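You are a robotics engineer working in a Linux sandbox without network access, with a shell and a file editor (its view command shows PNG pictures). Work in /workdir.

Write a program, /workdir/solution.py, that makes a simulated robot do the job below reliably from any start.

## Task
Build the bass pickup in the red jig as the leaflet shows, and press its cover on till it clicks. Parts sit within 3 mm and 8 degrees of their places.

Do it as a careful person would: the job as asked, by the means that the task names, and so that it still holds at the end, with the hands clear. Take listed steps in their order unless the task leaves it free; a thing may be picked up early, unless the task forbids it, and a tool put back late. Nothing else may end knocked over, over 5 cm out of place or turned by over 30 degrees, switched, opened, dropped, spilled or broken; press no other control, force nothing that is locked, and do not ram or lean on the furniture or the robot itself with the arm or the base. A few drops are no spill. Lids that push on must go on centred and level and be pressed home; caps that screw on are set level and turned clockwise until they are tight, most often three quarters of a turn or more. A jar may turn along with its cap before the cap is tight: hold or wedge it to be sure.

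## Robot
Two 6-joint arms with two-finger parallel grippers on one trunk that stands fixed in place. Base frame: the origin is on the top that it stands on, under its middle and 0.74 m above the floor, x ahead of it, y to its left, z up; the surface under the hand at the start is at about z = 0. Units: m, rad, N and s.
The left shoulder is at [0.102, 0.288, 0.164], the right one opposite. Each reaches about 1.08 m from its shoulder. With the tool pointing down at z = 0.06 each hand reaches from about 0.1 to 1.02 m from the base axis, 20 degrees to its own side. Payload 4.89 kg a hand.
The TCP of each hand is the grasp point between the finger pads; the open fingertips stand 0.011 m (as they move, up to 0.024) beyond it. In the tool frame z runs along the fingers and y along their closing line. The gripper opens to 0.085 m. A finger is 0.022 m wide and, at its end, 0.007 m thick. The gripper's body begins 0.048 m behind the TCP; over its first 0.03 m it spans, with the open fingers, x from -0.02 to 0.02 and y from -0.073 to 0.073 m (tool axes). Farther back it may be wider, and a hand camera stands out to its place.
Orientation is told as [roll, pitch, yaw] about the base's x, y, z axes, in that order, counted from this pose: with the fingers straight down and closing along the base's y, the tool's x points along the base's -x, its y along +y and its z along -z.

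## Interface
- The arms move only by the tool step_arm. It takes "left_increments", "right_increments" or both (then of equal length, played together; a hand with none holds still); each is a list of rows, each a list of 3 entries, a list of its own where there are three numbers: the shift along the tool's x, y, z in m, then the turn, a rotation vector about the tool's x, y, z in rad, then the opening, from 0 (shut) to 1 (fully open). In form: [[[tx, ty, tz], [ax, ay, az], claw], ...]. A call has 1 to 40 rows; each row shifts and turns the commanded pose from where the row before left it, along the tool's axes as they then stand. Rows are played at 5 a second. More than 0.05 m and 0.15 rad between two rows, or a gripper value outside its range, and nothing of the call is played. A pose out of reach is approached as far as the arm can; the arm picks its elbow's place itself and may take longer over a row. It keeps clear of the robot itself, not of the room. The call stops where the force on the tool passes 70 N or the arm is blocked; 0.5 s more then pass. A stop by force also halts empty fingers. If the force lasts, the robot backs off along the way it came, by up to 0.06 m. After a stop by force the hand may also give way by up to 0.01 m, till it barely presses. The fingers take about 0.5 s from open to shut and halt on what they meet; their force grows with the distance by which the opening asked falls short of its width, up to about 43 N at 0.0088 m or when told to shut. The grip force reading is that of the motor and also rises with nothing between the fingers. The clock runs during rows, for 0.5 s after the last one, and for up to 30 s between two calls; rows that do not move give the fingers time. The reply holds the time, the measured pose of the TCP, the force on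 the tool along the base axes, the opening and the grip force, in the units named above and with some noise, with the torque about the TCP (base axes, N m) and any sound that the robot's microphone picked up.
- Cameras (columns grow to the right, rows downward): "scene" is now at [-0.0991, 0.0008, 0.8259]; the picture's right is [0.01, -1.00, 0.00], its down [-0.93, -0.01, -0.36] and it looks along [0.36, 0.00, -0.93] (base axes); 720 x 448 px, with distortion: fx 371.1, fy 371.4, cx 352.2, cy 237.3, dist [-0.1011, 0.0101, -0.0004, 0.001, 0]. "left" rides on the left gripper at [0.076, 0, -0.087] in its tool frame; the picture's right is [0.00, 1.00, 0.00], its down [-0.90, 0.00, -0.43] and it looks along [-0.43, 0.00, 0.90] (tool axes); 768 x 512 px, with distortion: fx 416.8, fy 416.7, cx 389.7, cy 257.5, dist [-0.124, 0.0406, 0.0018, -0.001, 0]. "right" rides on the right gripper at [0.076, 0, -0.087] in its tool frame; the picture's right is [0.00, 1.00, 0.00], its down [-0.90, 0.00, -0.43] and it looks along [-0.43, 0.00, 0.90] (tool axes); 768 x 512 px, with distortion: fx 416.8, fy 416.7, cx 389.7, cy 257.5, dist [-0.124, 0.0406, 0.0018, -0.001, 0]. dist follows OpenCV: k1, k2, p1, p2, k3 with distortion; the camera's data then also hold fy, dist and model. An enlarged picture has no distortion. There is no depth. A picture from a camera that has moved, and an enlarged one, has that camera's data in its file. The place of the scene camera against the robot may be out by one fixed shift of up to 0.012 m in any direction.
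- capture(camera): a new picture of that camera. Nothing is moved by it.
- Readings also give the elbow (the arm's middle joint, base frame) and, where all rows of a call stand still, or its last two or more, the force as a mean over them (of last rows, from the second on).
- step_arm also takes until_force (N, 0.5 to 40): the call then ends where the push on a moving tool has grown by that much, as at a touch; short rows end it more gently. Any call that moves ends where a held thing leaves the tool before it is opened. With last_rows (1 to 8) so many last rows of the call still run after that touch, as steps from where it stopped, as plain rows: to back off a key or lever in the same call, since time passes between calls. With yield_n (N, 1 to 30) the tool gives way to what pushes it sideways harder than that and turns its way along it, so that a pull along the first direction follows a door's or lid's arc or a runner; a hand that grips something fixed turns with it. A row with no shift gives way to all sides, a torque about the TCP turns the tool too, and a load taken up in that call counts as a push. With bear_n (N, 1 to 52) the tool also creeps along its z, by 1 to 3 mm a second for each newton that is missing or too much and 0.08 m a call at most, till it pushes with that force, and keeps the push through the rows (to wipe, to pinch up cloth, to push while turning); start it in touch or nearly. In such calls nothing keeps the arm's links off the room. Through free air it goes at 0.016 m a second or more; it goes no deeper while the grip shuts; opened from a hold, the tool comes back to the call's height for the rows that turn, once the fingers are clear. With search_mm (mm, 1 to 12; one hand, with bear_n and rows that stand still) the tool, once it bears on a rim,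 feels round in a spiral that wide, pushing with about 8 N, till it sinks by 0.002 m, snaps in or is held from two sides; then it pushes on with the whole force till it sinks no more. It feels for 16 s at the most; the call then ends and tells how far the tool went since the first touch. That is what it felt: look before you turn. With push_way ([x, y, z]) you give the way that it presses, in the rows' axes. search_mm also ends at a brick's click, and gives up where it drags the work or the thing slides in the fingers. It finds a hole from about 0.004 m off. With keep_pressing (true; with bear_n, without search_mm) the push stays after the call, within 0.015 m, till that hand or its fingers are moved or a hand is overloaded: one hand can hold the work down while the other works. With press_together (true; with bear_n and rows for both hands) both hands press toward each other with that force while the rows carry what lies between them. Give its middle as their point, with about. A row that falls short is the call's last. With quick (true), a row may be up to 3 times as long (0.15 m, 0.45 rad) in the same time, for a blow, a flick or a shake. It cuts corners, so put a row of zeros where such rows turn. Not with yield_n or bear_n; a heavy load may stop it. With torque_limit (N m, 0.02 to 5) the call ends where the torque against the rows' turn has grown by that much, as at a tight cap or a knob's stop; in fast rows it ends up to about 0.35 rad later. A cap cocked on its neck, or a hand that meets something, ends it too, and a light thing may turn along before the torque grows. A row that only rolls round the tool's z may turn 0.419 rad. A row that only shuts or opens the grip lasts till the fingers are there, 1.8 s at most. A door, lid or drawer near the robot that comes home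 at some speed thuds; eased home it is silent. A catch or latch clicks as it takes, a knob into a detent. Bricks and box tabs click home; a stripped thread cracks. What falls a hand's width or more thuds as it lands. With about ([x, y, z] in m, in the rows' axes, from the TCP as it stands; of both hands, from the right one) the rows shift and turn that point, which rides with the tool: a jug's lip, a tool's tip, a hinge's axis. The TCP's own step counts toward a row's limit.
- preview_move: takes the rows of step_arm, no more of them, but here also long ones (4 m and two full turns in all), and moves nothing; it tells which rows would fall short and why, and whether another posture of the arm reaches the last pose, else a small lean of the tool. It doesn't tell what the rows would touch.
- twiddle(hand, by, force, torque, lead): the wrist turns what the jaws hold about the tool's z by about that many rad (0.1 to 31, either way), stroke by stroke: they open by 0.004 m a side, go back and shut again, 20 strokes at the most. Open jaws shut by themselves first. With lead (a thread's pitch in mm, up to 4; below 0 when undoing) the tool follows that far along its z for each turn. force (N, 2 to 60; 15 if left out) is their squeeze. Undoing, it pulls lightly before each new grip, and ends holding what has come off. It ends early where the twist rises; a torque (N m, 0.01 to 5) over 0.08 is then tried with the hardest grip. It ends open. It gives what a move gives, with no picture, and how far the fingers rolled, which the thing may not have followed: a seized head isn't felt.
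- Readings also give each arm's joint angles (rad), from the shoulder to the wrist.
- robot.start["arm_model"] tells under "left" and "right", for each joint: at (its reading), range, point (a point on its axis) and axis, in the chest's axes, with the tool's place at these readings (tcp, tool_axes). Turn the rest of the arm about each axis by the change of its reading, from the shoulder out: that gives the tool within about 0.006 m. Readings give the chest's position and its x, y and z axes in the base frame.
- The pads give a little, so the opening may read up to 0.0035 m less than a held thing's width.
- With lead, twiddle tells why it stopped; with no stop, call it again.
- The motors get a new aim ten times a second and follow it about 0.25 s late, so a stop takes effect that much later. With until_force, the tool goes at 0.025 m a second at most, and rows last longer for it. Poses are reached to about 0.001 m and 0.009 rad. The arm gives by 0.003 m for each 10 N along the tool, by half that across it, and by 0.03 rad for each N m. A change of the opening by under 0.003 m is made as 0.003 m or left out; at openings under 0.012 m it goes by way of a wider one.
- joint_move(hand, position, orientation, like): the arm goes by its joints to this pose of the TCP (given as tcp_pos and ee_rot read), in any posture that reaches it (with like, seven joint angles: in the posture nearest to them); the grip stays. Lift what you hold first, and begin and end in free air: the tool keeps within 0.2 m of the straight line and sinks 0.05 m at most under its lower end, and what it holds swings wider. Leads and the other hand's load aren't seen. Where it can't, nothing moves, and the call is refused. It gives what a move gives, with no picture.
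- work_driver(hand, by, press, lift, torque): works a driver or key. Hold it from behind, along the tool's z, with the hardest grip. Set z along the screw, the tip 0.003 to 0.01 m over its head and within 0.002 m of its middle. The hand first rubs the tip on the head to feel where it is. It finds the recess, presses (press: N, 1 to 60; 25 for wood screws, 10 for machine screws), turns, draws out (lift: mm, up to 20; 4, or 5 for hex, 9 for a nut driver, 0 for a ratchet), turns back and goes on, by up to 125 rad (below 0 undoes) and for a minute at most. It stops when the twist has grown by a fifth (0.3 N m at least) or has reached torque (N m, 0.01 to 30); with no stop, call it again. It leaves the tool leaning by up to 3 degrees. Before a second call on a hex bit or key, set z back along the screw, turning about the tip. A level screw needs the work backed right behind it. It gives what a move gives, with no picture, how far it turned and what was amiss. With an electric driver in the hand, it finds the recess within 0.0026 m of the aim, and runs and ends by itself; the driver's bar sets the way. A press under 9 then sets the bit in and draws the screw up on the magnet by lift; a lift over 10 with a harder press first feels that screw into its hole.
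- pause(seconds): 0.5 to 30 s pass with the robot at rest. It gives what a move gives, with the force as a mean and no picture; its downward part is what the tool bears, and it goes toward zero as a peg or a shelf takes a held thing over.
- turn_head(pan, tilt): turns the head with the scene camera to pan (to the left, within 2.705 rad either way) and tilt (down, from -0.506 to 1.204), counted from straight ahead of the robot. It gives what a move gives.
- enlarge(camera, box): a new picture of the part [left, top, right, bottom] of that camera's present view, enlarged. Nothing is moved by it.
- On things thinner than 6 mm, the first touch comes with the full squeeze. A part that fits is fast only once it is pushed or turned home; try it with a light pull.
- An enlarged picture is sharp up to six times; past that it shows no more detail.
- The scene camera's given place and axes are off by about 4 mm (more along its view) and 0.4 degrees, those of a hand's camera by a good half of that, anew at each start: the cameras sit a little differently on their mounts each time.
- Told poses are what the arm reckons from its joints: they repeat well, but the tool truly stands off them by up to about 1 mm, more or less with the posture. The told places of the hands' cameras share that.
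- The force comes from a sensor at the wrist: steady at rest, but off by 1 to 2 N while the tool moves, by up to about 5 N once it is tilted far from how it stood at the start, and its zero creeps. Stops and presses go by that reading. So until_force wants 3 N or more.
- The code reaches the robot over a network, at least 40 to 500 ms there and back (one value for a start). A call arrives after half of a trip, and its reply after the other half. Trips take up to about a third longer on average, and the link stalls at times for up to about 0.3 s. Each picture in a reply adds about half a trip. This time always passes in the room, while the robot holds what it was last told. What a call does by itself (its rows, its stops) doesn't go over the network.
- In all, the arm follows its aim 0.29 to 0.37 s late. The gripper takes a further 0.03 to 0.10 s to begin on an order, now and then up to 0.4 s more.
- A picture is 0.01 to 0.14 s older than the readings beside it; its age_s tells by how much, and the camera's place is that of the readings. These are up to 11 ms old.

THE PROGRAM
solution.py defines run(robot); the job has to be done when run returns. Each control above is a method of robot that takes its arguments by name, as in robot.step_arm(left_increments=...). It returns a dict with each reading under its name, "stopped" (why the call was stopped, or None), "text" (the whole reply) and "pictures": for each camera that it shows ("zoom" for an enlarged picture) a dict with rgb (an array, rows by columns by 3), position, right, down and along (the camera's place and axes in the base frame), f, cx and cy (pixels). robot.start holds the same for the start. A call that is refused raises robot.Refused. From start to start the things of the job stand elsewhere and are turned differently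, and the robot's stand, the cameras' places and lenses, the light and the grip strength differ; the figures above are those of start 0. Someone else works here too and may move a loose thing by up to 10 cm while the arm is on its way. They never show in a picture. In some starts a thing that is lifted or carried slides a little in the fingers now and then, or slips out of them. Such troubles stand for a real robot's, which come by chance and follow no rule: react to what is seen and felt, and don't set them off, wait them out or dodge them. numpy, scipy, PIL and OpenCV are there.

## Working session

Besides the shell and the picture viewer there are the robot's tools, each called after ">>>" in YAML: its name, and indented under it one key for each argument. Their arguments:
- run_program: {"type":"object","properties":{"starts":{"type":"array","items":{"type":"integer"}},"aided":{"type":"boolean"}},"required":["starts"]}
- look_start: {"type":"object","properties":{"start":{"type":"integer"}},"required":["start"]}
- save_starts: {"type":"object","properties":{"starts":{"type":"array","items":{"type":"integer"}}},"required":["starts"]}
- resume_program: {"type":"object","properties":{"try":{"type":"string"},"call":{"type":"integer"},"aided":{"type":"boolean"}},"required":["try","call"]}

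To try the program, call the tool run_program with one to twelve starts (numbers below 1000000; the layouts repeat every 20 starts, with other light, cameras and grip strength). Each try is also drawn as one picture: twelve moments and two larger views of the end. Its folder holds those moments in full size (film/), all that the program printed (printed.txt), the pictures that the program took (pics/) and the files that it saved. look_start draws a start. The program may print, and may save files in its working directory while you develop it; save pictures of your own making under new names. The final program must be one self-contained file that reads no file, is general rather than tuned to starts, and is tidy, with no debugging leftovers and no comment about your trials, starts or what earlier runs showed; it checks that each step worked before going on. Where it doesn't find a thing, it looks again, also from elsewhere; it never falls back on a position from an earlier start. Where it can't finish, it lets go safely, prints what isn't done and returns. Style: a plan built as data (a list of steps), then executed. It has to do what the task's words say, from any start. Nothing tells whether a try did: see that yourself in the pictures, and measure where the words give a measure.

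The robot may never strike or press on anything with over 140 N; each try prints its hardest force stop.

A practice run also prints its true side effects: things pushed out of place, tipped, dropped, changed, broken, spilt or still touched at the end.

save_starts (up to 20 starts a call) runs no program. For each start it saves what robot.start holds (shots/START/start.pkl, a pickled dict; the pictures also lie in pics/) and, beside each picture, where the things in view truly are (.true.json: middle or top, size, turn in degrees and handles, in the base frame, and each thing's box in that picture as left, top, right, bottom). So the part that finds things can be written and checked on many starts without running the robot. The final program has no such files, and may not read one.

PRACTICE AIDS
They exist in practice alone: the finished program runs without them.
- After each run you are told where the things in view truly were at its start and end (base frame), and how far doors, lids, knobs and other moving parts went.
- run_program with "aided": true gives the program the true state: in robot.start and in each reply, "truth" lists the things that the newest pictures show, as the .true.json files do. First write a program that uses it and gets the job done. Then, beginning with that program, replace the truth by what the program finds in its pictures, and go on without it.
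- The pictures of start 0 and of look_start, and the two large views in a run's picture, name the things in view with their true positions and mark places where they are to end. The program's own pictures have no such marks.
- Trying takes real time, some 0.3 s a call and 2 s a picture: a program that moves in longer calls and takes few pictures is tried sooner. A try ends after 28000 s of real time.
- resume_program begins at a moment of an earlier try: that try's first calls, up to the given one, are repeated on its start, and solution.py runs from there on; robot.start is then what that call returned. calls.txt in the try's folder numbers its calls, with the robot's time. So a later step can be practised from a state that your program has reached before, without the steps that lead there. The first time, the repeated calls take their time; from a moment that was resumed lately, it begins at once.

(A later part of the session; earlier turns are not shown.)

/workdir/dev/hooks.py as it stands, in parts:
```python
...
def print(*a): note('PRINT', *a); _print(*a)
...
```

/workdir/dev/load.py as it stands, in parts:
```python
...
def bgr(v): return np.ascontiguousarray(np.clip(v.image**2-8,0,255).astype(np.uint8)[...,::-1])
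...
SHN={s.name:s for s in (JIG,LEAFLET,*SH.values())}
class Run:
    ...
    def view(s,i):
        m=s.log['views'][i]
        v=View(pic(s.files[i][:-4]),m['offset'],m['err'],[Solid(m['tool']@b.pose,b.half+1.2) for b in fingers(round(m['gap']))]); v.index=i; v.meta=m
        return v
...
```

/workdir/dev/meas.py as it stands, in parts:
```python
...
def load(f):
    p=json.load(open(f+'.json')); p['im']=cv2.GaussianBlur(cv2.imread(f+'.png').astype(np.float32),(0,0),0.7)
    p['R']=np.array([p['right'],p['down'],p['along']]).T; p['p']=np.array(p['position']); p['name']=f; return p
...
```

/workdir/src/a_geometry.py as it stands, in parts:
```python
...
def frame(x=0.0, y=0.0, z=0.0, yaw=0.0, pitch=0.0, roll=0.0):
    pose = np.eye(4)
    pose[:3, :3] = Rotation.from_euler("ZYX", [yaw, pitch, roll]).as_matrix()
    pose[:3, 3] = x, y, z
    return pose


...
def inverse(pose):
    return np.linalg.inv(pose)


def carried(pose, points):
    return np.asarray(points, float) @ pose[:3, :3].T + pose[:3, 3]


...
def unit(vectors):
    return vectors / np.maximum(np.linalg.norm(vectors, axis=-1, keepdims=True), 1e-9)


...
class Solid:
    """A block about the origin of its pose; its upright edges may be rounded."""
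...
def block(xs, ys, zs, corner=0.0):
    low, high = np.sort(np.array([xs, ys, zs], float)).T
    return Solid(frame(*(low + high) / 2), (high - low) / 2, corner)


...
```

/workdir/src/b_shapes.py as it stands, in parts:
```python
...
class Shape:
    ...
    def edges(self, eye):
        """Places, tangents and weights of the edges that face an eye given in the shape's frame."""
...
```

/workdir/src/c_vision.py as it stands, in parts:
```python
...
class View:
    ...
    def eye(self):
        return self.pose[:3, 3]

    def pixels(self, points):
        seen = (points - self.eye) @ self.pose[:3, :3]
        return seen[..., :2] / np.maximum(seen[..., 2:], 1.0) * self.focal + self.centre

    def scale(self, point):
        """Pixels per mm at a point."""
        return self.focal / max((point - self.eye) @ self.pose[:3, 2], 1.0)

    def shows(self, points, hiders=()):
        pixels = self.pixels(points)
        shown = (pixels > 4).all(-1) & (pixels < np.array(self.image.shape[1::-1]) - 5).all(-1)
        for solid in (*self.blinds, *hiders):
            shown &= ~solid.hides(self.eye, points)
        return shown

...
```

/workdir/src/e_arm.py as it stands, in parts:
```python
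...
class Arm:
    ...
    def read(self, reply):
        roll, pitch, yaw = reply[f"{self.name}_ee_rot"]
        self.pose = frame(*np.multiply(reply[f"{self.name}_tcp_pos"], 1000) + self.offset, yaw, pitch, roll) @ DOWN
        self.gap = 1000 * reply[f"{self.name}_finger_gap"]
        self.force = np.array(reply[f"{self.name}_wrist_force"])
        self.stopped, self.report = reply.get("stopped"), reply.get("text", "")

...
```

>>> run_program:
  starts: [1,9]

```text
start 1: the program ran to its end; ended at 535 s after 282 calls; force stops 0; side effects: none; picture: runs/015_start1/film.png
truly, at the start (base frame, m): brass baseplate middle [0.325, 0.215, 0.027], turned -90.0 degrees; maple spacer middle [0.242, 0.265, 0.02], turned -90.0 degrees; maple spacer middle [0.242, 0.22, 0.02], turned -90.0 degrees; alnico bar middle [0.24, 0.15, 0.02], turned -90.0 degrees; wound coil middle [0.415, -0.135, 0.015], turned -90.0 degrees; wound coil middle [0.36, -0.135, 0.015], turned -90.0 degrees; pole piece middle [0.226, -0.116, 0.02], turned 126.0 degrees; pole piece middle [0.127, -0.09, 0.011], turned -104.0 degrees; pole piece middle [0.129, -0.212, 0.011], turned -69.0 degrees; pole piece middle [0.23, -0.212, 0.02], turned -74.0 degrees; pole piece middle [0.17, -0.106, 0.011], turned -175.0 degrees; pole piece middle [0.224, -0.036, 0.02], turned 24.0 degrees; pole piece middle [0.088, -0.159, 0.011], turned 131.0 degrees; pickup cover middle [0.412, 0.215, 0.02], turned -90.0 degrees; pickup leaflet middle [0.568, 0.071, 0.133], turned -90.0 degrees; yellow duster middle [0.432, -0.408, 0.022], its own corners [[0.554, -0.389, 0.021], [0.492, -0.415, 0.0], [0.324, -0.393, 0.002], [0.299, -0.414, 0.025]], 20% lying open
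truly, at the end (base frame, m): brass baseplate middle [0.33, 0.039, 0.03], turned -90.0 degrees; maple spacer middle [0.331, -0.001, 0.027], turned -90.0 degrees; maple spacer middle [0.33, 0.08, 0.026], turned -90.0 degrees; alnico bar middle [0.331, 0.038, 0.029], turned -90.0 degrees; wound coil middle [0.406, -0.075, 0.015], turned -91.0 degrees; wound coil middle [0.318, 0.04, 0.038], turned -90.0 degrees; pole piece middle [0.226, -0.116, 0.02], turned 126.0 degrees; pole piece middle [0.127, -0.09, 0.011], turned -104.0 degrees; pole piece middle [0.129, -0.212, 0.011], turned -69.0 degrees; pole piece middle [0.23, -0.212, 0.02], turned -74.0 degrees; pole piece middle [0.17, -0.106, 0.011], turned -175.0 degrees; pole piece middle [0.224, -0.036, 0.02], turned 24.0 degrees; pole piece middle [0.199, -0.282, 0.011], turned -81.0 degrees; pole piece middle [0.088, -0.159, 0.011], turned 131.0 degrees; pickup cover middle [0.412, 0.215, 0.02], turned -90.0 degrees; pickup jig middle [0.33, 0.04, 0.016], turned -90.0 degrees
rear coil onto its pins: the right arm stopped on its way: stopped in row 8 (right hand): the held thing left the tool; the commanded pose is now the measured one
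he right arm stopped on its way: stopped in row 8 (right hand): the held thing left the tool; the commanded pose is now the measured one

During handling of the above exception, another exception occurred:

Traceback (most recent call last):
  File "solution.py", line 1575, in run
    try: _run(robot)
         ~~~~^^^^^^^
  File "solution.py", line 1497, in run
    builder.carry_out(step)
    ~~~~~~~~~~~~~~~~~^^^^^^
  File "solution.py", line 1568, in _co
    _save_state(s, step.title); note('==== STEP', step.title); return _carry_out(s, step)
                                                                      ~~~~~~~~~~^^^^^^^^^
  File "solution.py", line 1366, in carry_out
    self.recover()
    ~~~~~~~~~~~~^^
  File "solution.py", line 1541, in g
    out = f(*a, **k)
  File "solution.py", line 1490, in recover
    raise Setback("no recovery yet")
<run_path>.Setback: no recovery yet

start 9: the program ran to its end; ended at 1202 s after 580 calls; force stops 0; side effects: none; picture: runs/015_start9/film.png
truly, at the start (base frame, m): brass baseplate middle [0.325, 0.215, 0.027], turned -90.0 degrees; maple spacer middle [0.242, 0.265, 0.02], turned -90.0 degrees; maple spacer middle [0.242, 0.22, 0.02], turned -90.0 degrees; alnico bar middle [0.24, 0.15, 0.02], turned -90.0 degrees; wound coil middle [0.418, -0.029, 0.015], turned 84.0 degrees; wound coil middle [0.354, -0.171, 0.015], turned 92.0 degrees; pole piece middle [0.433, -0.257, 0.011], turned -15.0 degrees; pickup cover middle [0.412, 0.215, 0.02], turned -90.0 degrees; pickup leaflet middle [0.583, 0.071, 0.133], turned -96.0 degrees; yellow duster middle [0.432, -0.408, 0.022], its own corners [[0.554, -0.389, 0.021], [0.492, -0.415, 0.0], [0.324, -0.393, 0.002], [0.299, -0.414,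 0.025]], 20% lying open; pickup jig middle [0.33, 0.04, 0.016], turned -90.0 degrees; pickup job board middle [0.33, 0.04, 0.009], turned -90.0 degrees; orange t-shirt middle [0.479, 0.482, 0.037], its own corners (two of the hem, then the upper outer ends) [[0.488, 0.566, 0.002], [0.505, 0.474, 0.002], [0.378, 0.465, 0.001], [0.553, 0.54, 0.001]], the middle of its top edge [0.416, 0.387, 0.002], 17% lying open
truly, at the end (base frame, m): brass baseplate middle [0.331, 0.04, 0.03], turned -90.0 degrees; maple spacer middle [0.332, 0.0, 0.026], turned -90.0 degrees; maple spacer middle [0.332, 0.08, 0.026], turned -90.0 degrees; wound coil middle [0.343, 0.04, 0.035], turned 90.0 degrees; wound coil middle [0.319, 0.041, 0.035], turned 90.0 degrees; pole piece middle [0.253, -0.054, 0.02], turned -166.0 degrees; pole piece middle [0.32, 0.031, 0.034], turned -20.0 degrees; pole piece middle [0.319, 0.069, 0.034], turned 129.0 degrees; pole piece middle [0.319, 0.012, 0.034], turned 38.0 degrees; pole piece middle [0.32, 0.05, 0.034], turned -47.0 degrees; pole piece middle [0.218, -0.08, 0.02], turned 172.0 degrees; pole piece middle [0.344, 0.011, 0.034], turned 103.0 degrees; pole piece middle [0.433, -0.257, 0.011], turned -15.0 degrees; pickup cover middle [0.412, 0.215, 0.02], turned -90.0 degrees; pickup jig middle [0.331, 0.04, 0.016], turned -90.0 degrees; pickup job board middle [0.33, 0.04, 0.009], turned -90.0 degrees
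pole piece 2 into the rear coil: no pole piece can be taken
solution.py", line 1384, in fetch
    raise Setback(f"no {step.shape.name} can be taken")
<run_path>.Setback: no pole piece can be taken

During handling of the above exception, another exception occurred:

Traceback (most recent call last):
  File "solution.py", line 1575, in run
    try: _run(robot)
         ~~~~^^^^^^^
  File "solution.py", line 1497, in run
    builder.carry_out(step)
    ~~~~~~~~~~~~~~~~~^^^^^^
  File "solution.py", line 1568, in _co
    _save_state(s, step.title); note('==== STEP', step.title); return _carry_out(s, step)
                                                                      ~~~~~~~~~~^^^^^^^^^
  File "solution.py", line 1366, in carry_out
    self.recover()
    ~~~~~~~~~~~~^^
  File "solution.py", line 1541, in g
    out = f(*a, **k)
  File "solution.py", line 1490, in recover
    raise Setback("no recovery yet")
<run_path>.Setback: no recovery yet
```

```bash
cd /workdir; grep -v -E "search|jig_shift" runs/015_start1/notes.txt | cut -c1-210 | head -90
```

```text
  39   85.8   call {'until_force': 4} z 0.0458 F [-0.2, -0.7, 1.0] M [0.1, -0.01, 0.02] gap 0.0 ["stopped in row 4 (right hand): the force on the tool changed by as much as was asked; the commanded pose now lie
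  41   89.4 calibrate right [ 0.64  0.35  4.44  1.32 -2.2   0.64] [0.   0.   0.63] jig [328.73, 40.0, 16.0, 89.9, 0.0, 0.0]
  63  137.1   call {'until_force': 4} z 0.0462 F [0.0, -0.5, 1.2] M [0.07, -0.01, 0.01] gap 0.0 ["stopped in row 5 (left hand): the force on the tool changed by as much as was asked; the commanded pose now lies
  65  140.4 calibrate left [ 1.49  0.46 -1.76  0.3   0.22  0.67] [-0.9  -0.15  0.23] jig [328.73, 40.0, 16.0, 89.9, 0.0, 0.0]
 100  199.5 survey cove [411, 215, 20] t0 0.92 | spac [241, 220, 20] t0 0.90 | spac [241, 264, 20] t0 0.83 | coil [358, -135, 15] t0 0.82 | base [323, 215, 18] t0 0.80 | alni [239, 150, 20] t0 0.78 | pole [223,
 100  199.5 ==== STEP baseplate into the jig
 106  212.2 approach True v24 baseplate [323.68, 215.5, 18.16, 89.99, 0.01, -0.01] 0.80 left w54 open66 tilt0 hold[0.0, 0.0, 19.2]
 108  215.7   call {'until_force': 4} z 0.0399 F [0.0, 0.1, 0.0] M [0.0, 0.0, 0.02] gap 0.066 []
 111  220.5 take gap 54.0 F [ 0.3 -0.3 -1.1]
 115  224.2   fit 238 v 26 refit_load baseplate 0.76 [-0.43, 0.12, 0.22, -0.1, -0.31, 0.17]
 115  224.2   fit 239 v 26 refit_load baseplate 0.79 [-0.61, 0.15, 0.58, -0.12, -0.56, 0.13]
 117  227.9   call {'until_force': 3} z 0.0434 F [0.0, -0.1, -1.3] M [0.01, 0.01, 0.02] gap 0.054 []
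 121  231.4   fit 241 v 28 check_seat baseplate 0.85 [0.81, 0.28, -1.55, -0.12, -0.09, 0.15]
 121  231.4 check_seat 0.8547272658069599 off [0.28, -0.81, -1.55, 0.15, 0.12, -0.09]
 125  244.8   call {'until_force': 4} z 0.0469 F [-0.2, 0.1, 0.0] M [-0.01, -0.02, 0.01] gap 0.0 ["stopped in row 10 (left hand): the force on the tool changed by as much as was asked; the commanded pose now li
 126  247.2   call {'bear_n': 10} z 0.0467 F [-2.0, -0.7, 10.6] M [-0.07, 0.07, 0.02] gap 0.0 []
 127  248.9 press None
 127  248.9 ==== STEP left spacer onto its pins
 131  255.5 approach True v29 spacer [241.16, 219.98, 19.71, -0.04, 0.04, 0.0] 0.82 left w10 open22 tilt0 hold[0.0, 0.0, 22.35]
 133  258.9   call {'until_force': 4} z 0.0444 F [0.4, 0.1, 0.3] M [-0.03, 0.04, 0.03] gap 0.022 []
 136  263.7 take gap 9.6 F [ 0.  -0.3 -0.2]
 140  267.4   fit 247 v 31 refit_load spacer 0.83 [-0.23, 0.03, -0.1, -0.0, -0.3, 0.03]
 140  267.4   fit 248 v 31 refit_load spacer 0.84 [-0.78, 0.04, 0.69, -0.0, -1.02, 0.05]
 140  267.4   fit 249 v 31 line_up baseplate 0.78 [0.0, -0.5, -0.01, 0.0, 0.01, -0.1]
 142  271.8   call {'until_force': 3} z 0.063 F [-0.4, 0.2, 0.2] M [-0.02, -0.07, 0.02] gap 0.0096 []
 143  273.8   call {'until_force': 8} z 0.0483 F [0.2, 0.7, 0.2] M [-0.08, 0.01, 0.02] gap 0.0096 []
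 147  277.5   fit 251 v 33 check_seat spacer 0.76 [0.05, -0.09, -0.36, 0.03, -0.15, 0.17]
 147  277.5 check_seat 0.764630863847311 off [0.05, -0.09, -0.36, 0.17, -0.15, 0.03]
 151  290.3   call {'until_force': 4} z 0.0531 F [0.2, 0.0, 0.6] M [0.01, 0.01, 0.01] gap 0.0044 ["stopped in row 10 (left hand): the force on the tool changed by as much as was asked; the commanded pose now li
 152  292.8   call {'bear_n': 10} z 0.0527 F [-1.7, 1.1, 9.2] M [0.05, 0.02, 0.0] gap 0.0028 []
 153  294.4 press None
 153  294.4 ==== STEP right spacer onto its pins
 157  303.6 approach True v34 spacer [241.0, 265.15, 19.71, -0.06, 0.03, -0.0] 0.80 left w10 open22 tilt0 hold[0.0, 0.0, 22.35]
 159  307.0   call {'until_force': 4} z 0.0445 F [-0.1, 0.1, -0.5] M [-0.02, -0.03, 0.01] gap 0.022 []
 162  312.0 take gap 9.6 F [-0.2 -0.2 -0.3]
 166  316.9   fit 258 v 36 refit_load spacer 0.77 [-0.68, 0.12, -0.16, 0.0, 0.26, -0.0]
 166  316.9   fit 259 v 36 refit_load spacer 0.80 [-1.6, 0.14, 1.15, 0.0, -0.69, 0.04]
 166  316.9   fit 260 v 36 line_up baseplate 0.82 [0.44, -0.1, -0.01, -0.0, 0.02, -0.01]
 168  321.0   call {'until_force': 3} z 0.0621 F [-0.3, -0.6, -0.2] M [0.09, -0.06, 0.02] gap 0.0096 []
 169  323.3   call {'until_force': 8} z 0.0474 F [0.1, 0.3, 1.4] M [-0.03, 0.05, 0.01] gap 0.0096 []
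 173  326.8   fit 262 v 38 check_seat spacer 0.75 [0.68, -0.0, 0.39, 0.01, 0.08, 0.04]
 173  326.8 check_seat 0.7488092914069648 off [0.68, -0.0, 0.38, 0.04, 0.08, 0.01]
 177  339.5   call {'until_force': 4} z 0.0534 F [-0.3, 0.2, 0.2] M [0.0, -0.06, 0.01] gap 0.0048 ["stopped in row 10 (left hand): the force on the tool changed by as much as was asked; the commanded pose now l
 178  342.0   call {'bear_n': 10} z 0.053 F [-2.4, -0.4, 10.2] M [-0.05, -0.05, 0.03] gap 0.0032 []
 179  343.6 press None
 179  343.6 ==== STEP alnico bar between the ribs
 184  356.1 approach True v39 alnico bar [238.69, 150.18, 19.67, 89.99, 0.04, 0.0] 0.74 left w13 open25 tilt0 hold[0.0, 0.0, 23.13]
 186  359.7   call {'until_force': 4} z 0.0452 F [0.1, -0.3, -0.1] M [0.03, -0.01, 0.0] gap 0.0248 []
 189  364.5 take gap 12.8 F [-0.3 -0.6 -0.7]
 193  367.8   fit 268 v 41 refit_load alnico bar 0.80 [-0.28, 0.24, -0.06, 0.01, -0.06, 0.36]
 193  367.8   fit 269 v 41 refit_load alnico bar 0.89 [-2.26, 0.05, 3.29, -0.02, -2.68, 0.19]
 193  367.8   fit 270 v 41 line_up baseplate 0.70 [-0.14, 0.65, 0.03, -0.01, 0.0, -0.09]
 195  371.9   call {'until_force': 3} z 0.0549 F [-0.8, -0.4, -0.2] M [0.05, -0.12, 0.03] gap 0.0128 []
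 196  373.2   call {'until_force': 8} z 0.0522 F [-0.1, 0.3, 0.8] M [-0.04, -0.04, 0.03] gap 0.0128 []
 200  376.9   fit 272 v 43 check_seat alnico bar 0.83 [-0.78, 0.74, 0.29, -0.27, -0.02, -0.19]
 200  376.9 check_seat 0.8348306816506927 off [0.74, 0.77, 0.3, -0.19, 0.27, -0.02]
 204  389.3   call {'until_force': 4} z 0.0564 F [-0.1, -0.1, 1.2] M [0.04, -0.06, 0.01] gap 0.0 ["stopped in row 9 (left hand): the force on the tool changed by as much as was asked; the commanded pose now lie
 205  391.8   call {'bear_n': 10} z 0.0559 F [-1.6, 1.5, 10.1] M [-0.08, -0.05, 0.04] gap 0.0 []
 206  393.4 press None
 206  393.4 ==== STEP front coil onto its pins
 210  402.7 approach True v44 coil [358.65, -134.8, 14.96, 90.0, 0.02, 0.0] 0.85 left w23 open35 tilt0 hold[0.0, 0.0, 24.28]
 212  406.1   call {'until_force': 4} z 0.0421 F [-0.3, 0.2, 0.6] M [-0.02, -0.06, 0.01] gap 0.0348 []
 215  411.1 take gap 22.8 F [ 0.1  0.3 -1.2]
 219  415.0   fit 277 v 46 refit_load coil 0.78 [0.54, 0.49, 0.33, 0.1, 0.17, -0.13]
 219  415.0   fit 278 v 46 refit_load coil 0.79 [0.07, 0.47, 1.13, 0.1, -0.4, -0.14]
 219  415.0   fit 279 v 46 line_up baseplate 0.79 [-0.11, 0.46, 0.0, -0.0, 0.0, -0.07]
 221  419.5   call {'until_force': 3} z 0.068 F [-0.4, 0.0, -0.2] M [-0.01, -0.07, 0.02] gap 0.0228 []
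 222  421.3   call {'until_force': 8} z 0.0633 F [-0.2, 0.1, -0.6] M [-0.03, -0.03, 0.02] gap 0.0228 ["stopped in row 4 (left hand): the force on the tool changed by as much as was asked; the commanded pose now
 226  425.0   fit 281 v 48 check_seat coil 0.58 [-0.87, 0.01, 2.02, -0.08, -0.08, -0.27]
 226  425.0 check_seat 0.5779777558729288 off [0.01, 0.87, 2.03, -0.27, 0.08, -0.08]
 230  437.4   call {'until_force': 4} z 0.0685 F [0.0, 0.1, 0.7] M [0.0, -0.04, 0.0] gap 0.0 ["stopped in row 10 (left hand): the force on the tool changed by as much as was asked; the commanded pose now lies o
 231  439.9   call {'bear_n': 10} z 0.068 F [0.3, 2.1, 10.4] M [-0.05, -0.13, 0.0] gap 0.0 []
 232  441.5 press None
 232  441.5 ==== STEP rear coil onto its pins
 267  502.8 survey cove [411, 215, 20] t0 0.92 | pole [223, -36, 20] t0 0.70 | pole [169, -105, 11] t0 0.67 | pole [197, -281, 11] t0 0.66 | pole [128, -211, 11] t0 0.65 | pole [87, -159, 11] t0 0.65 | pole [12
 270  509.2 survey cove [411, 215, 20] t0 0.92 | coil [414, -135, 15] t0 0.84 | alni [336, 33, 45] t0 0.61 | pole [223, -36, 20] t0 0.70 | pole [169, -105, 11] t0 0.67 | pole [197, -281, 11] t0 0.66 | pole [128
 274  522.5 approach True v61 coil [413.53, -134.56, 15.06, 89.9, 0.0, -0.0] 0.89 right w23 open35 tilt11 hold[36.06, 0.0, 27.99]
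 276  525.9   call {'until_force': 4} z 0.0459 F [0.2, -0.8, 0.7] M [0.08, 0.04, 0.05] gap 0.0352 []
 279  530.7 take gap 22.8 F [-0.1 -0.4 -0.1]
 281  533.1   call {} z 0.1048 F [0.2, -0.6, 0.2] M [0.05, 0.02, 0.06] gap 0.0172 ['stopped in row 8 (right hand): the held thing left the tool; the commanded pose is now the measured one']
 281  533.1 insert SETBACK the right arm stopped on its way: stopped in row 8 (right hand): the held thing left the tool; the commanded pose is now the measured one
 281  533.1 PRINT rear coil onto its pins: the right arm stopped on its way: stopped in row 8 (right hand): the held thing left the tool; the commanded pose is now the measured one
 282  534.9 recover SETBACK no recovery yet
 282  534.9 Traceback (most recent call last):
  File "solution.py", line 1360, in carry_out
    self.insert(step, grasp)
    ~~~~~~~~~~~^^^^^^^^^^^^^
  File "solution.py", line 1541, in g
    out = f(*a, **k)
  File "solution.py", line 1445, in insert
```

```bash
cd /workdir; cat > dev/notes.sh <<'E'
#!/bin/bash
# notes.sh run_dir [grep pattern to keep]
sed -E 's/\["stopped in row ([0-9]+) \([a-z ]+\): the force on the tool changed.*/STOP\1/; s/ M \[[^]]*\]//; s/ F \[[^,]*, [^,]*, ([^]]*)\]/ Fz \1/; s/\{.until_force.: ([0-9]+)\}/uf\1/; s/ \[\]$//; s/([0-9]\.[0-9]{2})[0-9]{5,}/\1/; s/, /,/g' $1/notes.txt | cut -c1-${W:-170}
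E
chmod +x dev/notes.sh; dev/notes.sh runs/015_start9 | grep -v -E "search|jig_shift|press None|uf4 z [0-9.]* Fz [-0-9.]* gap 0.0[1-9]|check_seat [a-z]" | sed -n '4,200p' | grep -v "^  File\|^    " | head -120
```

```text
  65  130.7 calibrate left [-0.08  1.31 -3.89 -3.33  1.22  0.13] [-0.28 -0.84  0.23] jig [329.47,39.04,16.0,89.78,0.0,0.0]
 103  188.3 survey cove [411,214,20] t0 0.94 | spac [241,219,20] t0 0.92 | coil [354,-172,15] t0 0.89 | coil [417,-31,15] t0 0.87 | base [324,214,18] t0 0.85 | alni [239,
 103  188.3 ==== STEP baseplate into the jig
 109  200.4 approach True v25 baseplate [324.43,214.41,18.09,89.99,0.02,0.01] 0.77 left w54 open66 tilt0 hold[0.0,0.0,19.2]
 114  207.7 take gap 54.0 F [ 0.3 -0.4 -1.7]
 118  211.2   fit 247 v 27 refit_load baseplate 0.82 [-0.87,-0.08,-0.15,-0.03,-0.2,-0.16]
 118  211.2   fit 248 v 27 refit_load baseplate 0.83 [-0.97,-0.08,0.0,-0.03,-0.31,-0.17]
 120  214.2   call uf3 z 0.0431 Fz -1.2 gap 0.054
 124  217.6 check_seat 0.81 off [0.72,-0.68,-1.24,0.2,0.19,-0.24]
 128  229.9   call uf4 z 0.0466 Fz 0.3 gap 0.0 STOP10
 129  232.2   call {'bear_n': 10} z 0.0464 Fz 8.2 gap 0.0
 130  233.7 ==== STEP left spacer onto its pins
 134  239.9 approach False v30 spacer [242.28,218.68,19.8,-0.17,0.03,0.0] 0.83 left w10 open22 tilt0 hold[0.0,0.0,22.35]
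 138  248.6 approach True v31 spacer [240.86,218.84,19.89,-0.18,-0.02,-0.0] 0.85 left w10 open22 tilt0 hold[-6.0,0.0,22.35]
 143  256.0 take gap 9.6 F [-0.3 -0.4 -0.5]
 147  259.5   fit 262 v 33 refit_load spacer 0.73 [-0.18,0.29,-0.2,0.04,-0.49,0.09]
 147  259.5   fit 263 v 33 refit_load spacer 0.73 [-0.2,0.31,-0.17,0.04,-0.71,0.11]
 147  259.5   fit 264 v 33 line_up baseplate 0.66 [-0.35,-0.49,0.09,-0.02,0.01,-0.14]
 149  263.0   call uf3 z 0.0645 Fz 0.6 gap 0.0096 STOP5
 152  266.8   call uf3 z 0.065 Fz 0.9 gap 0.0096 STOP5
 155  270.6   call uf3 z 0.0642 Fz 0.5 gap 0.0096 STOP5
 158  274.6   call uf3 z 0.0649 Fz 0.7 gap 0.0096 STOP6
 161  278.8   call uf3 z 0.0627 Fz 0.7 gap 0.0096
 162  280.7   call uf8 z 0.0476 Fz 0.6 gap 0.0096
 166  284.0 check_seat 0.75 off [-0.23,-0.78,0.56,-0.11,0.16,0.06]
 170  295.9   call uf4 z 0.0529 Fz 1.2 gap 0.0052 STOP10
 171  298.2   call {'bear_n': 10} z 0.0525 Fz 9.0 gap 0.0048
 172  299.8 ==== STEP right spacer onto its pins
 176  305.1 approach True v36 spacer [242.15,263.63,19.84,-0.16,0.02,0.0] 0.84 left w10 open22 tilt0 hold[0.0,0.0,22.35]
 181  312.5 take gap 9.6 F [-0.1  0.3  0.3]
 185  317.1   fit 272 v 38 refit_load spacer 0.77 [-0.48,-0.26,-0.2,-0.02,-0.24,-0.07]
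 185  317.1   fit 273 v 38 refit_load spacer 0.80 [-0.97,-0.3,0.49,-0.03,-0.85,-0.05]
 185  317.1   fit 274 v 38 line_up baseplate 0.79 [0.84,-0.3,0.0,0.0,0.01,-0.06]
 187  320.8   call uf3 z 0.0635 Fz 0.6 gap 0.0096
 188  322.9   call uf8 z 0.0479 Fz 0.6 gap 0.0096
 192  326.3 check_seat 0.76 off [0.58,-0.4,-0.18,-0.01,0.26,0.03]
 196  338.2   call uf4 z 0.0528 Fz 0.6 gap 0.0048 STOP10
 197  340.5   call {'bear_n': 10} z 0.0528 Fz 8.1 gap 0.0033
 198  342.1 ==== STEP alnico bar between the ribs
 203  353.9 approach True v41 alnico bar [239.67,149.39,19.77,89.8,0.02,0.0] 0.82 left w13 open25 tilt0 hold[0.0,0.0,23.13]
 208  361.7 take gap 12.9 F [ 0.3  0.  -0.7]
 212  364.8   fit 281 v 43 refit_load alnico bar 0.89 [-0.23,-0.03,0.22,-0.01,0.93,0.01]
 212  364.8   fit 282 v 43 refit_load alnico bar 0.92 [-0.86,-0.05,1.29,-0.01,0.2,0.0]
 212  364.8   fit 283 v 43 line_up baseplate 0.84 [0.15,0.29,-0.03,0.0,0.0,-0.12]
 214  368.2   call uf3 z 0.0517 Fz -0.2 gap 0.0129
 215  369.3   call uf8 z 0.0489 Fz 1.4 gap 0.0129
 219  372.3 check_seat 0.84 off [0.39,-0.35,-0.34,-0.38,0.09,0.03]
 223  384.0   call uf4 z 0.0523 Fz 1.4 gap 0.0 STOP10
 224  386.3   call {'bear_n': 10} z 0.0521 Fz 9.1 gap 0.0
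 225  387.8 ==== STEP front coil onto its pins
 229  397.1 approach True v46 coil [353.65,-171.57,15.12,91.4,-0.0,0.0] 0.87 left w23 open35 tilt0 hold[0.0,0.0,24.28]
 234  404.8 take gap 22.9 F [ 0.  -0.4 -1.1]
 238  408.7   fit 289 v 48 refit_load coil 0.86 [-0.35,0.13,-0.21,0.03,-0.27,0.19]
 238  408.7   fit 290 v 48 refit_load coil 0.86 [-0.25,0.13,-0.39,0.03,-0.18,0.2]
 238  408.7   fit 291 v 48 line_up baseplate 0.84 [-0.53,0.17,-0.0,-0.0,0.0,-0.11]
 240  412.3   call uf3 z 0.0677 Fz -0.5 gap 0.0229
 241  413.8   call uf8 z 0.0588 Fz 1.2 gap 0.0229
 245  417.0 check_seat 0.90 off [-0.11,0.22,0.24,-0.14,0.01,-0.02]
 249  428.8   call uf4 z 0.0643 Fz 1.3 gap 0.0 STOP10
 250  431.2   call {'bear_n': 10} z 0.064 Fz 9.1 gap 0.0
 251  432.7 ==== STEP rear coil onto its pins
 255  442.0 approach True v51 coil [417.6,-29.79,15.07,84.17,0.0,0.0] 0.87 left w23 open35 tilt0 hold[0.0,0.0,24.28]
 260  449.2 take gap 22.9 F [-0.1  0.4 -0.7]
 264  452.2   fit 300 v 53 refit_load coil 0.88 [-0.28,0.03,-0.04,0.01,0.24,-0.01]
 264  452.2   fit 301 v 53 refit_load coil 0.88 [-0.4,0.04,0.11,0.01,0.2,0.01]
 264  452.2   fit 302 v 53 line_up baseplate 0.80 [-0.3,0.11,0.0,-0.0,0.0,-0.13]
 266  455.7   call uf3 z 0.0683 Fz 0.1 gap 0.0229
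 267  456.8   call uf8 z 0.0649 Fz -0.1 gap 0.0229
 271  460.0 check_seat 0.90 off [-0.11,0.27,-0.03,-0.2,-0.04,-0.04]
 275  471.7   call uf4 z 0.0645 Fz 1.4 gap 0.0 STOP10
 276  474.0   call {'bear_n': 10} z 0.0643 Fz 8.5 gap 0.0
 277  475.5 ==== STEP pole piece 1 into the front coil
 281  511.8 approach False v56 pole piece [231.99,-217.23,20.24,-0.0,-0.0,0.01] 0.88 left w9.5 open21.5 tilt34 hold[13.64,-0.0,25.43]
 291  549.3 approach False v58 pole piece [231.99,-217.23,20.24,-0.0,-0.0,0.01] 0.88 left w9.5 open21.5 tilt34 hold[11.81,6.82,25.43]
 298  561.6 approach False v60 pole piece [233.33,-216.92,20.03,-0.0,0.0,-0.01] 0.85 right w9.5 open21.5 tilt0 hold[0.0,0.0,27.15]
 305  573.5 approach False v62 pole piece [233.12,-216.94,20.02,-0.0,0.0,-0.01] 0.85 right w9.5 open21.5 tilt0 hold[0.0,0.0,27.15]
 312  585.4 approach False v64 pole piece [233.47,-216.68,20.06,-0.0,0.0,-0.01] 0.84 right w9.5 open21.5 tilt0 hold[0.0,0.0,27.15]
 319  597.6 approach False v66 pole piece [233.26,-217.16,20.03,-0.0,0.0,-0.01] 0.85 right w9.5 open21.5 tilt0 hold[0.0,0.0,27.15]
 326  609.9 approach False v68 pole piece [233.01,-216.6,20.01,0.0,-0.0,0.0] 0.87 right w9.5 open21.5 tilt0 hold[0.0,0.0,27.15]
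 330  618.2 approach True v69 pole piece [233.24,-216.91,20.03,-0.0,0.01,-0.01] 0.83 right w9.5 open21.5 tilt0 hold[0.0,0.0,27.15]
 335  625.5 take gap 9.6 F [-0.4  0.8 -0.5]
 339  629.7   fit 540 v 71 refit_load pole piece 0.79 [0.44,-0.24,0.19,-0.17,0.06,0.0]
 339  629.7   fit 541 v 71 refit_load pole piece 0.78 [0.12,-0.23,0.74,-0.16,0.44,0.0]
 339  629.7   fit 542 v 71 line_up coil 0.82 [0.45,-0.36,0.0,-0.0,0.0,0.15]
 341  633.1   call uf3 z 0.0757 Fz -0.6 gap 0.0092
 342  634.9   call uf8 z 0.0654 Fz -0.1 gap 0.0092
 346  638.1 check_seat 0.86 off [0.06,-0.23,0.2,0.0,0.05,0.06]
 348  645.5   call uf4 z 0.0688 Fz -0.1 gap 0.0 STOP25
 349  647.8   call {'bear_n': 10} z 0.0689 Fz 10.0 gap 0.0
 350  649.3 ==== STEP pole piece 2 into the front coil
 357  663.9 approach False v75 pole piece [150.46,-56.24,11.04,-0.0,-0.01,0.0] 0.84 right w9.5 open21.5 tilt0 hold[0.0,0.0,27.15]
 361  673.2 approach True v76 pole piece [150.43,-56.18,11.03,-0.0,-0.01,-0.0] 0.82 right w9.5 open21.5 tilt0 hold[0.0,0.0,27.15]
 366  680.6 take gap 9.6 F [-0.4  0.6 -0.6]
 370  684.3   fit 601 v 78 refit_load pole piece 0.88 [-0.01,-0.26,0.01,-0.12,0.33,0.0]
 370  684.3   fit 602 v 78 refit_load pole piece 0.88 [-0.43,-0.25,0.68,-0.11,0.81,0.0]
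 370  684.3   fit 603 v 78 line_up coil 0.84 [0.34,0.2,0.01,-0.0,0.0,0.13]
 372  687.7   call uf3 z 0.0757 Fz -0.4 gap 0.0096
 373  689.4   call uf8 z 0.0656 Fz -0.2 gap 0.0096
 377  692.4 check_seat 0.87 off [0.45,-0.03,0.81,-0.0,0.1,-0.02]
 381  704.3   call uf4 z 0.0689 Fz 0.2 gap 0.0 STOP10
 382  706.6   call {'bear_n': 10} z 0.0687 Fz 9.7 gap 0.0
 383  708.1 ==== STEP pole piece 3 into the front coil
 390  723.7 approach False v82 pole piece [120.8,-86.0,10.98,0.0,-0.01,0.0] 0.84 right w9.5 open21.5 tilt0 hold[0.0,0.0,27.15]
 397  736.5 approach False v84 pole piece [120.71,-86.0,11.05,-0.0,-0.01,-0.01] 0.84 right w9.5 open21.5 tilt0 hold[0.0,0.0,27.15]
 404  749.4 approach False v86 pole piece [120.86,-85.99,11.05,-0.0,-0.01,-0.0] 0.84 right w9.5 open21.5 tilt0 hold[0.0,0.0,27.15]
 411  762.2 approach False v88 pole piece [121.01,-86.0,11.05,-0.0,-0.01,-0.0] 0.82 right w9.5 open21.5 tilt0 hold[0.0,0.0,27.15]
 415  771.1 approach True v89 pole piece [120.77,-86.08,11.01,-0.0,-0.01,0.0] 0.84 right w9.5 open21.5 tilt0 hold[0.0,0.0,27.15]
 420  778.5 take gap 9.2 F [-0.1  0.6 -0.3]
 424  782.6   fit 756 v 91 refit_load pole piece 0.89 [-0.46,-0.08,-0.14,-0.07,0.22,0.0]
 424  782.6   fit 757 v 91 refit_load pole piece 0.89 [-0.82,-0.07,0.41,-0.07,0.52,0.0]
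 424  782.6   fit 758 v 91 line_up coil 0.78 [0.78,0.67,0.05,-0.01,-0.0,0.15]
 426  786.2   call uf3 z 0.0762 Fz -1.0 gap 0.0092
 427  787.5   call uf8 z 0.0709 Fz -0.5 gap 0.0092
 431  790.9 check_seat 0.85 off [1.04,-0.09,1.26,0.0,0.31,-0.05]
 435  802.6   call uf4 z 0.0688 Fz 0.1 gap 0.0 STOP10
 436  804.9   call {'bear_n': 10} z 0.0688 Fz 10.1 gap 0.0
 437  806.4 ==== STEP pole piece 4 into the front coil
 444  823.0 approach False v95 pole piece [252.74,-53.63,20.1,0.0,0.0,-0.01] 0.73 right w9.5 open21.5 tilt0 hold[0.0,0.0,27.15]
 451  836.3 approach False v97 pole piece [252.82,-53.74,20.03,0.0,-0.01,-0.0] 0.72 right w9.5 open21.5 tilt0 hold[0.0,0.0,27.15]
 458  849.6 approach False v99 pole piece [252.74,-53.78,20.02,0.0,-0.0,-0.0] 0.73 right w9.5 open21.5 tilt0 hold[0.0,0.0,27.15]
```

```bash
cd /workdir; export OMP_NUM_THREADS=1; cat dev/mont.py; cat > dev/show.py <<'E'
# show.py run_dir item...   item = fNN (fit with overlay) or vNN (bare view); cropped to the thing for fits
exec(open('/workdir/dev/load.py').read())
r=Run(sys.argv[1]); ims=[]; S=int(os.environ.get('S',500))
for a in sys.argv[2:]:
    if a[0]=='v': im=bgr(r.view(int(a[1:])))
    else:
        f=r.log['fits'][int(a[1:])]; v=r.view(f['views'][0]); sh=SHN[f['shape']]
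        im=bgr(v); im=np.clip((im/255.)**0.7*255,0,255).astype(np.uint8)
        P=v.pixels(carried(f['pose'],sh.rims[:,:3])); lo,hi=P.min(0)-15,P.max(0)+15; c=(lo+hi)/2; k=min(S/(hi-lo)[0],S*2/3/(hi-lo)[1])
        if a[0]=='f':
            im=cv2.warpAffine(im,np.array([[k,0,S/2-k*c[0]],[0,k,S/3-k*c[1]]]),(S,int(S*2/3)),flags=cv2.INTER_CUBIC)
            Q,_,w=sh.edges(carried(inverse(f['pose']),v.eye)); Q=carried(f['pose'],Q[w>0]); H=[Solid(p,h) for p,h in f['hiders']]
            for u in (v.pixels(Q[v.shows(Q,H)])-c)*k+(S/2,S/3): cv2.circle(im,(int(u[0]*16),int(u[1]*16)),14,(0,255,0),-1,16,4)
    im=cv2.resize(im,(S,int(S*2/3)),interpolation=cv2.INTER_AREA); cv2.putText(im,a,(4,14),0,0.5,(0,255,255),1); ims.append(im)
n=int(os.environ.get('N',2))
while len(ims)%n: ims.append(ims[0]*0)
cv2.imwrite('/workdir/dev/m.png',np.vstack([np.hstack(ims[i:i+n]) for i in range(0,len(ims),n)]))
E
S=600 python3 dev/show.py runs/015_start1 f238 f241 f258 f268 f277 f279
```

```text
import sys,cv2,numpy as np,os
def mont(files,cols,w,out='dev/m.png'):
    ims=[]
    for f in files:
        im=cv2.imread(f) if isinstance(f,str) else f
        h=w*2//3; sc=min(w/im.shape[1],h/im.shape[0]); r=cv2.resize(im,None,fx=sc,fy=sc,interpolation=cv2.INTER_AREA)
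        c=np.zeros((h,w,3),np.uint8); r=r[:h,:w]; c[:r.shape[0],:r.shape[1]]=r
        if isinstance(f,str): cv2.putText(c,os.path.basename(f)[:-4],(3,14),0,0.5,(0,255,255),1)
        ims.append(c)
    while len(ims)%cols: ims.append(ims[0]*0)
    cv2.imwrite(out,np.vstack([np.hstack(ims[i:i+cols]) for i in range(0,len(ims),cols)]))
if __name__=='__main__': mont(sys.argv[3:],int(sys.argv[1]),int(sys.argv[2]))
```

View /workdir/dev/m.png

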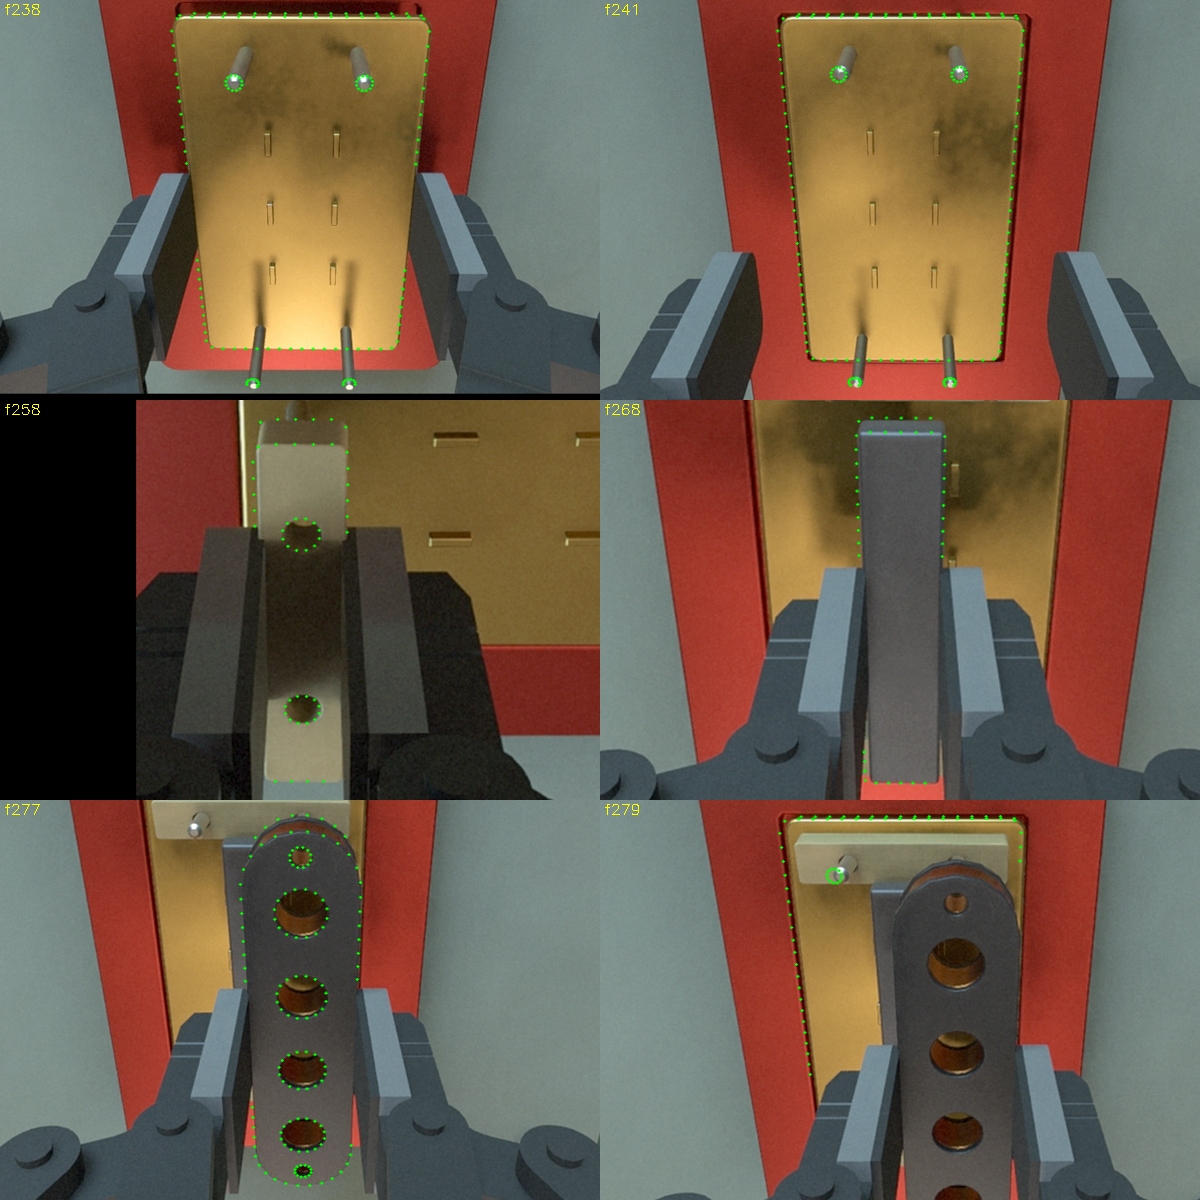

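```bash
cd /workdir; export OMP_NUM_THREADS=1; grep -E "search" runs/015_start1/notes.txt | head -12 | cut -c1-70;  S=400 N=3 python3 dev/show.py runs/015_start1 v17 v18 v19 v20 v21 v22
```

```text
  68  144.3 search [139. 210.  16.] () v13
  71  148.7 search [309. 210.  16.] () v14
  74  153.0 search [394. 210.  16.] () v15
  77  158.5 search [394.  40.  16.] () v16
  80  162.3 search [309.  40.  16.] () v17
  83  166.5 search [139.  40.  16.] () v18
  88  179.8 search [ 138. -130.   16.] () v19
  91  184.9 search [ 308. -130.   16.] () v20
  91  184.9 search [ 478. -130.   16.] () v20
  94  190.7 search [ 478. -300.   16.] () v21
  97  194.9 search [ 308. -300.   16.] () v22
 100  199.5 search [ 138. -300.   16.] () v23
```

View /workdir/dev/m.png

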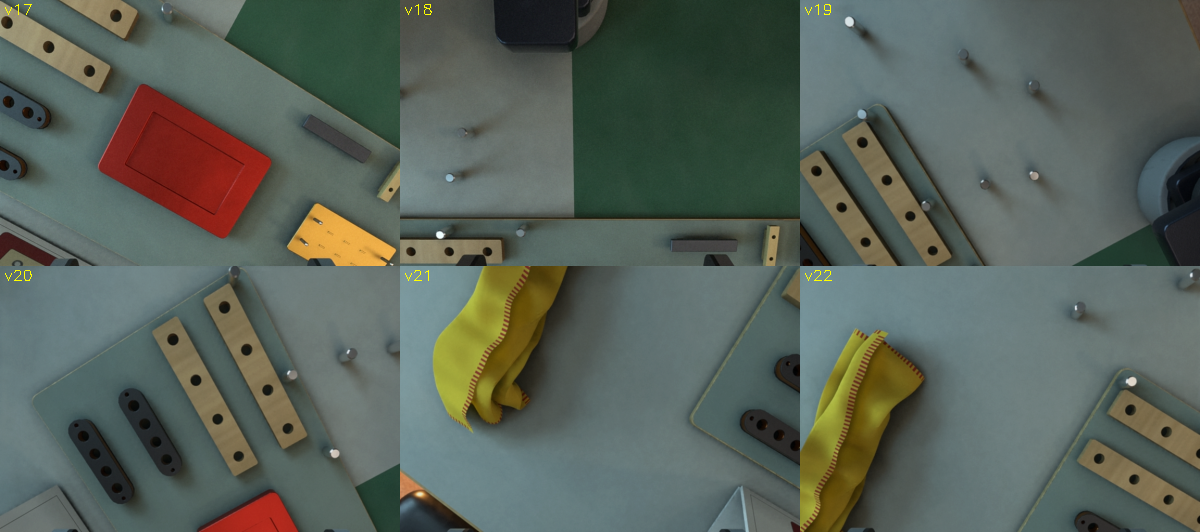

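```bash
cd /workdir; cat > src/b_shapes.py <<'E'


# ---------------------------------------------------------------- what the things look like

def rim(half, corner, z, slopes, at=(0, 0), weight=1.0, spacing=2.5, bevel=0.0):
    """Edge points round a rounded rectangle: place, tangent, the normals of both faces, weight, bevel.

    The slopes tell in degrees how far those normals point upward.
    """
    angles = (np.arange(257) + 0.5) * np.pi / 128
    outward = np.c_[np.cos(angles), np.sin(angles)]
    line = np.sign(outward) * (np.array(half[:2]) - corner) + corner * outward + at
    run = np.r_[0, np.cumsum(np.linalg.norm(np.diff(line, axis=0), axis=1))]
    count = max(4 * round(run[-1] / spacing / 4), 12)
    x, y, angle = (np.interp((np.arange(count) + 0.5) * run[-1] / count, run, v) for v in (*line.T, angles))
    cos, sin, one = np.cos(angle), np.sin(angle), np.ones(count)
    faces = [np.c_[cos * np.cos(s), sin * np.cos(s), one * np.sin(s)] for s in np.radians(slopes)]
    end_bonus = 0.6 * (half[0] / half[1] - 1) * cos ** 8
    return np.c_[x, y, z * one, -sin, cos, 0 * one, faces[0], faces[1], weight * (1 + end_bonus), bevel * one]


def ring(radius, z, slopes=(90, 90), at=(0, 0), weight=1.0, spacing=2.0, bevel=0.0):
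    return rim((radius, radius), radius, z, slopes, at, weight, spacing, bevel)


@dataclass(eq=False)
class Shape:
    """A kind of thing, about the middle of its body, with x along its length.

    Posts are upright round rods, given as x, y, radius, foot and top.
    """
    name: str
    half: np.ndarray
    corner: float
    rims: np.ndarray
    solids: list
    posts: tuple = ()

    @property
    def is_round(self):
        return self.half[0] == self.corner

    def edges(self, eye):
        """Places, tangents and weights of the edges that face an eye given in the shape's frame."""
        places, tangents, one, other, weights, bevels = np.split(self.rims, [3, 6, 9, 12, 13], axis=1)
        a, b = ((unit(eye - places) * face).sum(1, keepdims=True) for face in (one, other))
        crest = unit(np.where(a * b > 0, one + other, np.abs(b) * one + np.abs(a) * other))
        edges = [np.c_[places + bevels * (crest - one - other), tangents, weights][np.maximum(a, b)[:, 0] > 0.08]]
        for x, y, radius, foot, top in self.posts:
            out_x, out_y = unit(eye[:2] - (x, y)) * radius
            edges.append([(x - out_y * side, y + out_x * side, z, 0, 0, 1, 0.7)
                          for side in (-1, 1) for z in np.linspace(foot, top, 13)])
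        edges = np.vstack(edges)
        return edges[:, :3], edges[:, 3:6], edges[:, 6]


def prism(name, size, corner, bevel, holes=(), marks=(), extras=(), posts=(), foot_weight=0.3):
    half = np.array(size) / 2
    spacing = max(half[0] / 15, 2.0)
    rims = [rim(half, corner, half[2], (90, 0), spacing=spacing, bevel=bevel),
            rim(half, corner, -half[2], (-90, 0), weight=foot_weight, spacing=spacing, bevel=bevel),
            *(ring(radius, half[2], at=(x, y)) for x, y, radius in holes), *marks]
    return Shape(name, half, corner, np.vstack(rims), [Solid(np.eye(4), half, corner), *extras], posts)


PINS = [(x, y) for x in (-40, 40) for y in (-12, 12)]
POLE_XS = (-28.5, -9.5, 9.5, 28.5)
RECESS = 2.2

JIG = prism("jig", (139.0, 89.2, 14), 7, 0, foot_weight=0,
            marks=[rim((48.5, 27.5), 1, 7, (90, 90), weight=0.5, spacing=4.5)])
PLATE = prism("baseplate", (96, 54, 2.5), 3, 0.5, posts=[(x, y, 1.5, 3, 18) for x, y in PINS],
              marks=[ring(1.5, 19.25, (90, 0), pin, 0.6, bevel=1.0) for pin in PINS],
              extras=[*(block((x - 1.5, x + 1.5), (y - 1.5, y + 1.5), (1.25, 19.25), 1.5) for x, y in PINS),
                      *(block((-23, 23), (y - 0.6, y + 0.6), (1.25, 2.25)) for y in (-7.8, 7.8))])
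SPACER = prism("spacer", (46, 10, 6), 1.5, 0.5, holes=[(x, 0, 2.05) for x in (-12, 12)])
BAR = prism("alnico bar", (68, 13, 6), 1, 0.8)
COIL = prism("coil", (90, 23, 12), 11.5, 0.3, holes=[(x, 0, 5.2) for x in POLE_XS] + [(x, 0, 2.0) for x in (-40, 40)])
COVER = prism("cover", (96, 54, 22), 4, 0.5, holes=[(x, y, 5.5) for x in POLE_XS for y in (-12, 12)])
POLE = Shape("pole piece", np.array([4.75, 4.75, 11]), 4.75,
             np.vstack([ring(radius, side * z, side * np.array(slopes), spacing=1.0) for side in (-1, 1)
                        for radius, z, slopes in ((3.75, 11, (90, 45)), (4.75, 10, (45, 0)))]),
             [Solid(np.eye(4), np.array([4.75, 4.75, 11]), 4.75)], [(0, 0, 4.75, -9, 9)])
LEAFLET = prism("leaflet", (420, 302, 2), 1, 0, foot_weight=0)
LEAFLET_LEAN = frame(0, -76, 134, roll=-np.radians(60))
E
cat > /tmp/z.py <<'E'
exec(open('/workdir/dev/load.py').read())
r=Run('runs/015_start9'); ims=[]
def crop(fi,pt,half,k=0):
    f=r.log['fits'][fi]; v=r.view(f['views'][0]); P=carried(f['pose'],pt); c=v.pixels(P); s=v.scale(P); k=200/(half*s)
    im=bgr(v); im=np.clip((im/255.)**0.7*255,0,255).astype(np.uint8)
    im=cv2.warpAffine(im,np.array([[k,0,200-k*c[0]],[0,k,200-k*c[1]]]),(400,400),flags=cv2.INTER_CUBIC); sh=SHN[f['shape']]
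    Q,_,w=sh.edges(carried(inverse(f['pose']),v.eye)); Q=carried(f['pose'],Q[w>0])
    for u in (v.pixels(Q[v.shows(Q)])-c)*k+200: cv2.circle(im,(int(u[0]*16),int(u[1]*16)),14,(0,255,0),-1,16,4)
    cv2.putText(im,'%d %.1fpx/mm'%(fi,s),(4,14),0,0.5,(0,255,255),1); ims.append(im)
F=r.log['fits']
cs=[i for i,f in enumerate(F) if f['tag']=='check_seat']; print([(i,F[i]['shape']) for i in cs])
crop(cs[0],(40,16,6),16); crop(cs[0],(-40,16,6),16); crop(cs[1],(15,0,0),14); crop(cs[3],(30,0,0),12); crop(cs[3],(-30,0,0),12); crop(540,(0,0,0),13)
cv2.imwrite('dev/m.png',np.vstack([np.hstack(ims[:3]),np.hstack(ims[3:])]))
E
export OMP_NUM_THREADS=1; python3 /tmp/z.py
```

```text
[(250, 'baseplate'), (266, 'spacer'), (276, 'spacer'), (285, 'alnico bar'), (293, 'coil'), (304, 'coil'), (544, 'pole piece'), (605, 'pole piece'), (760, 'pole piece'), (923, 'pole piece'), (989, 'pole piece')]
```

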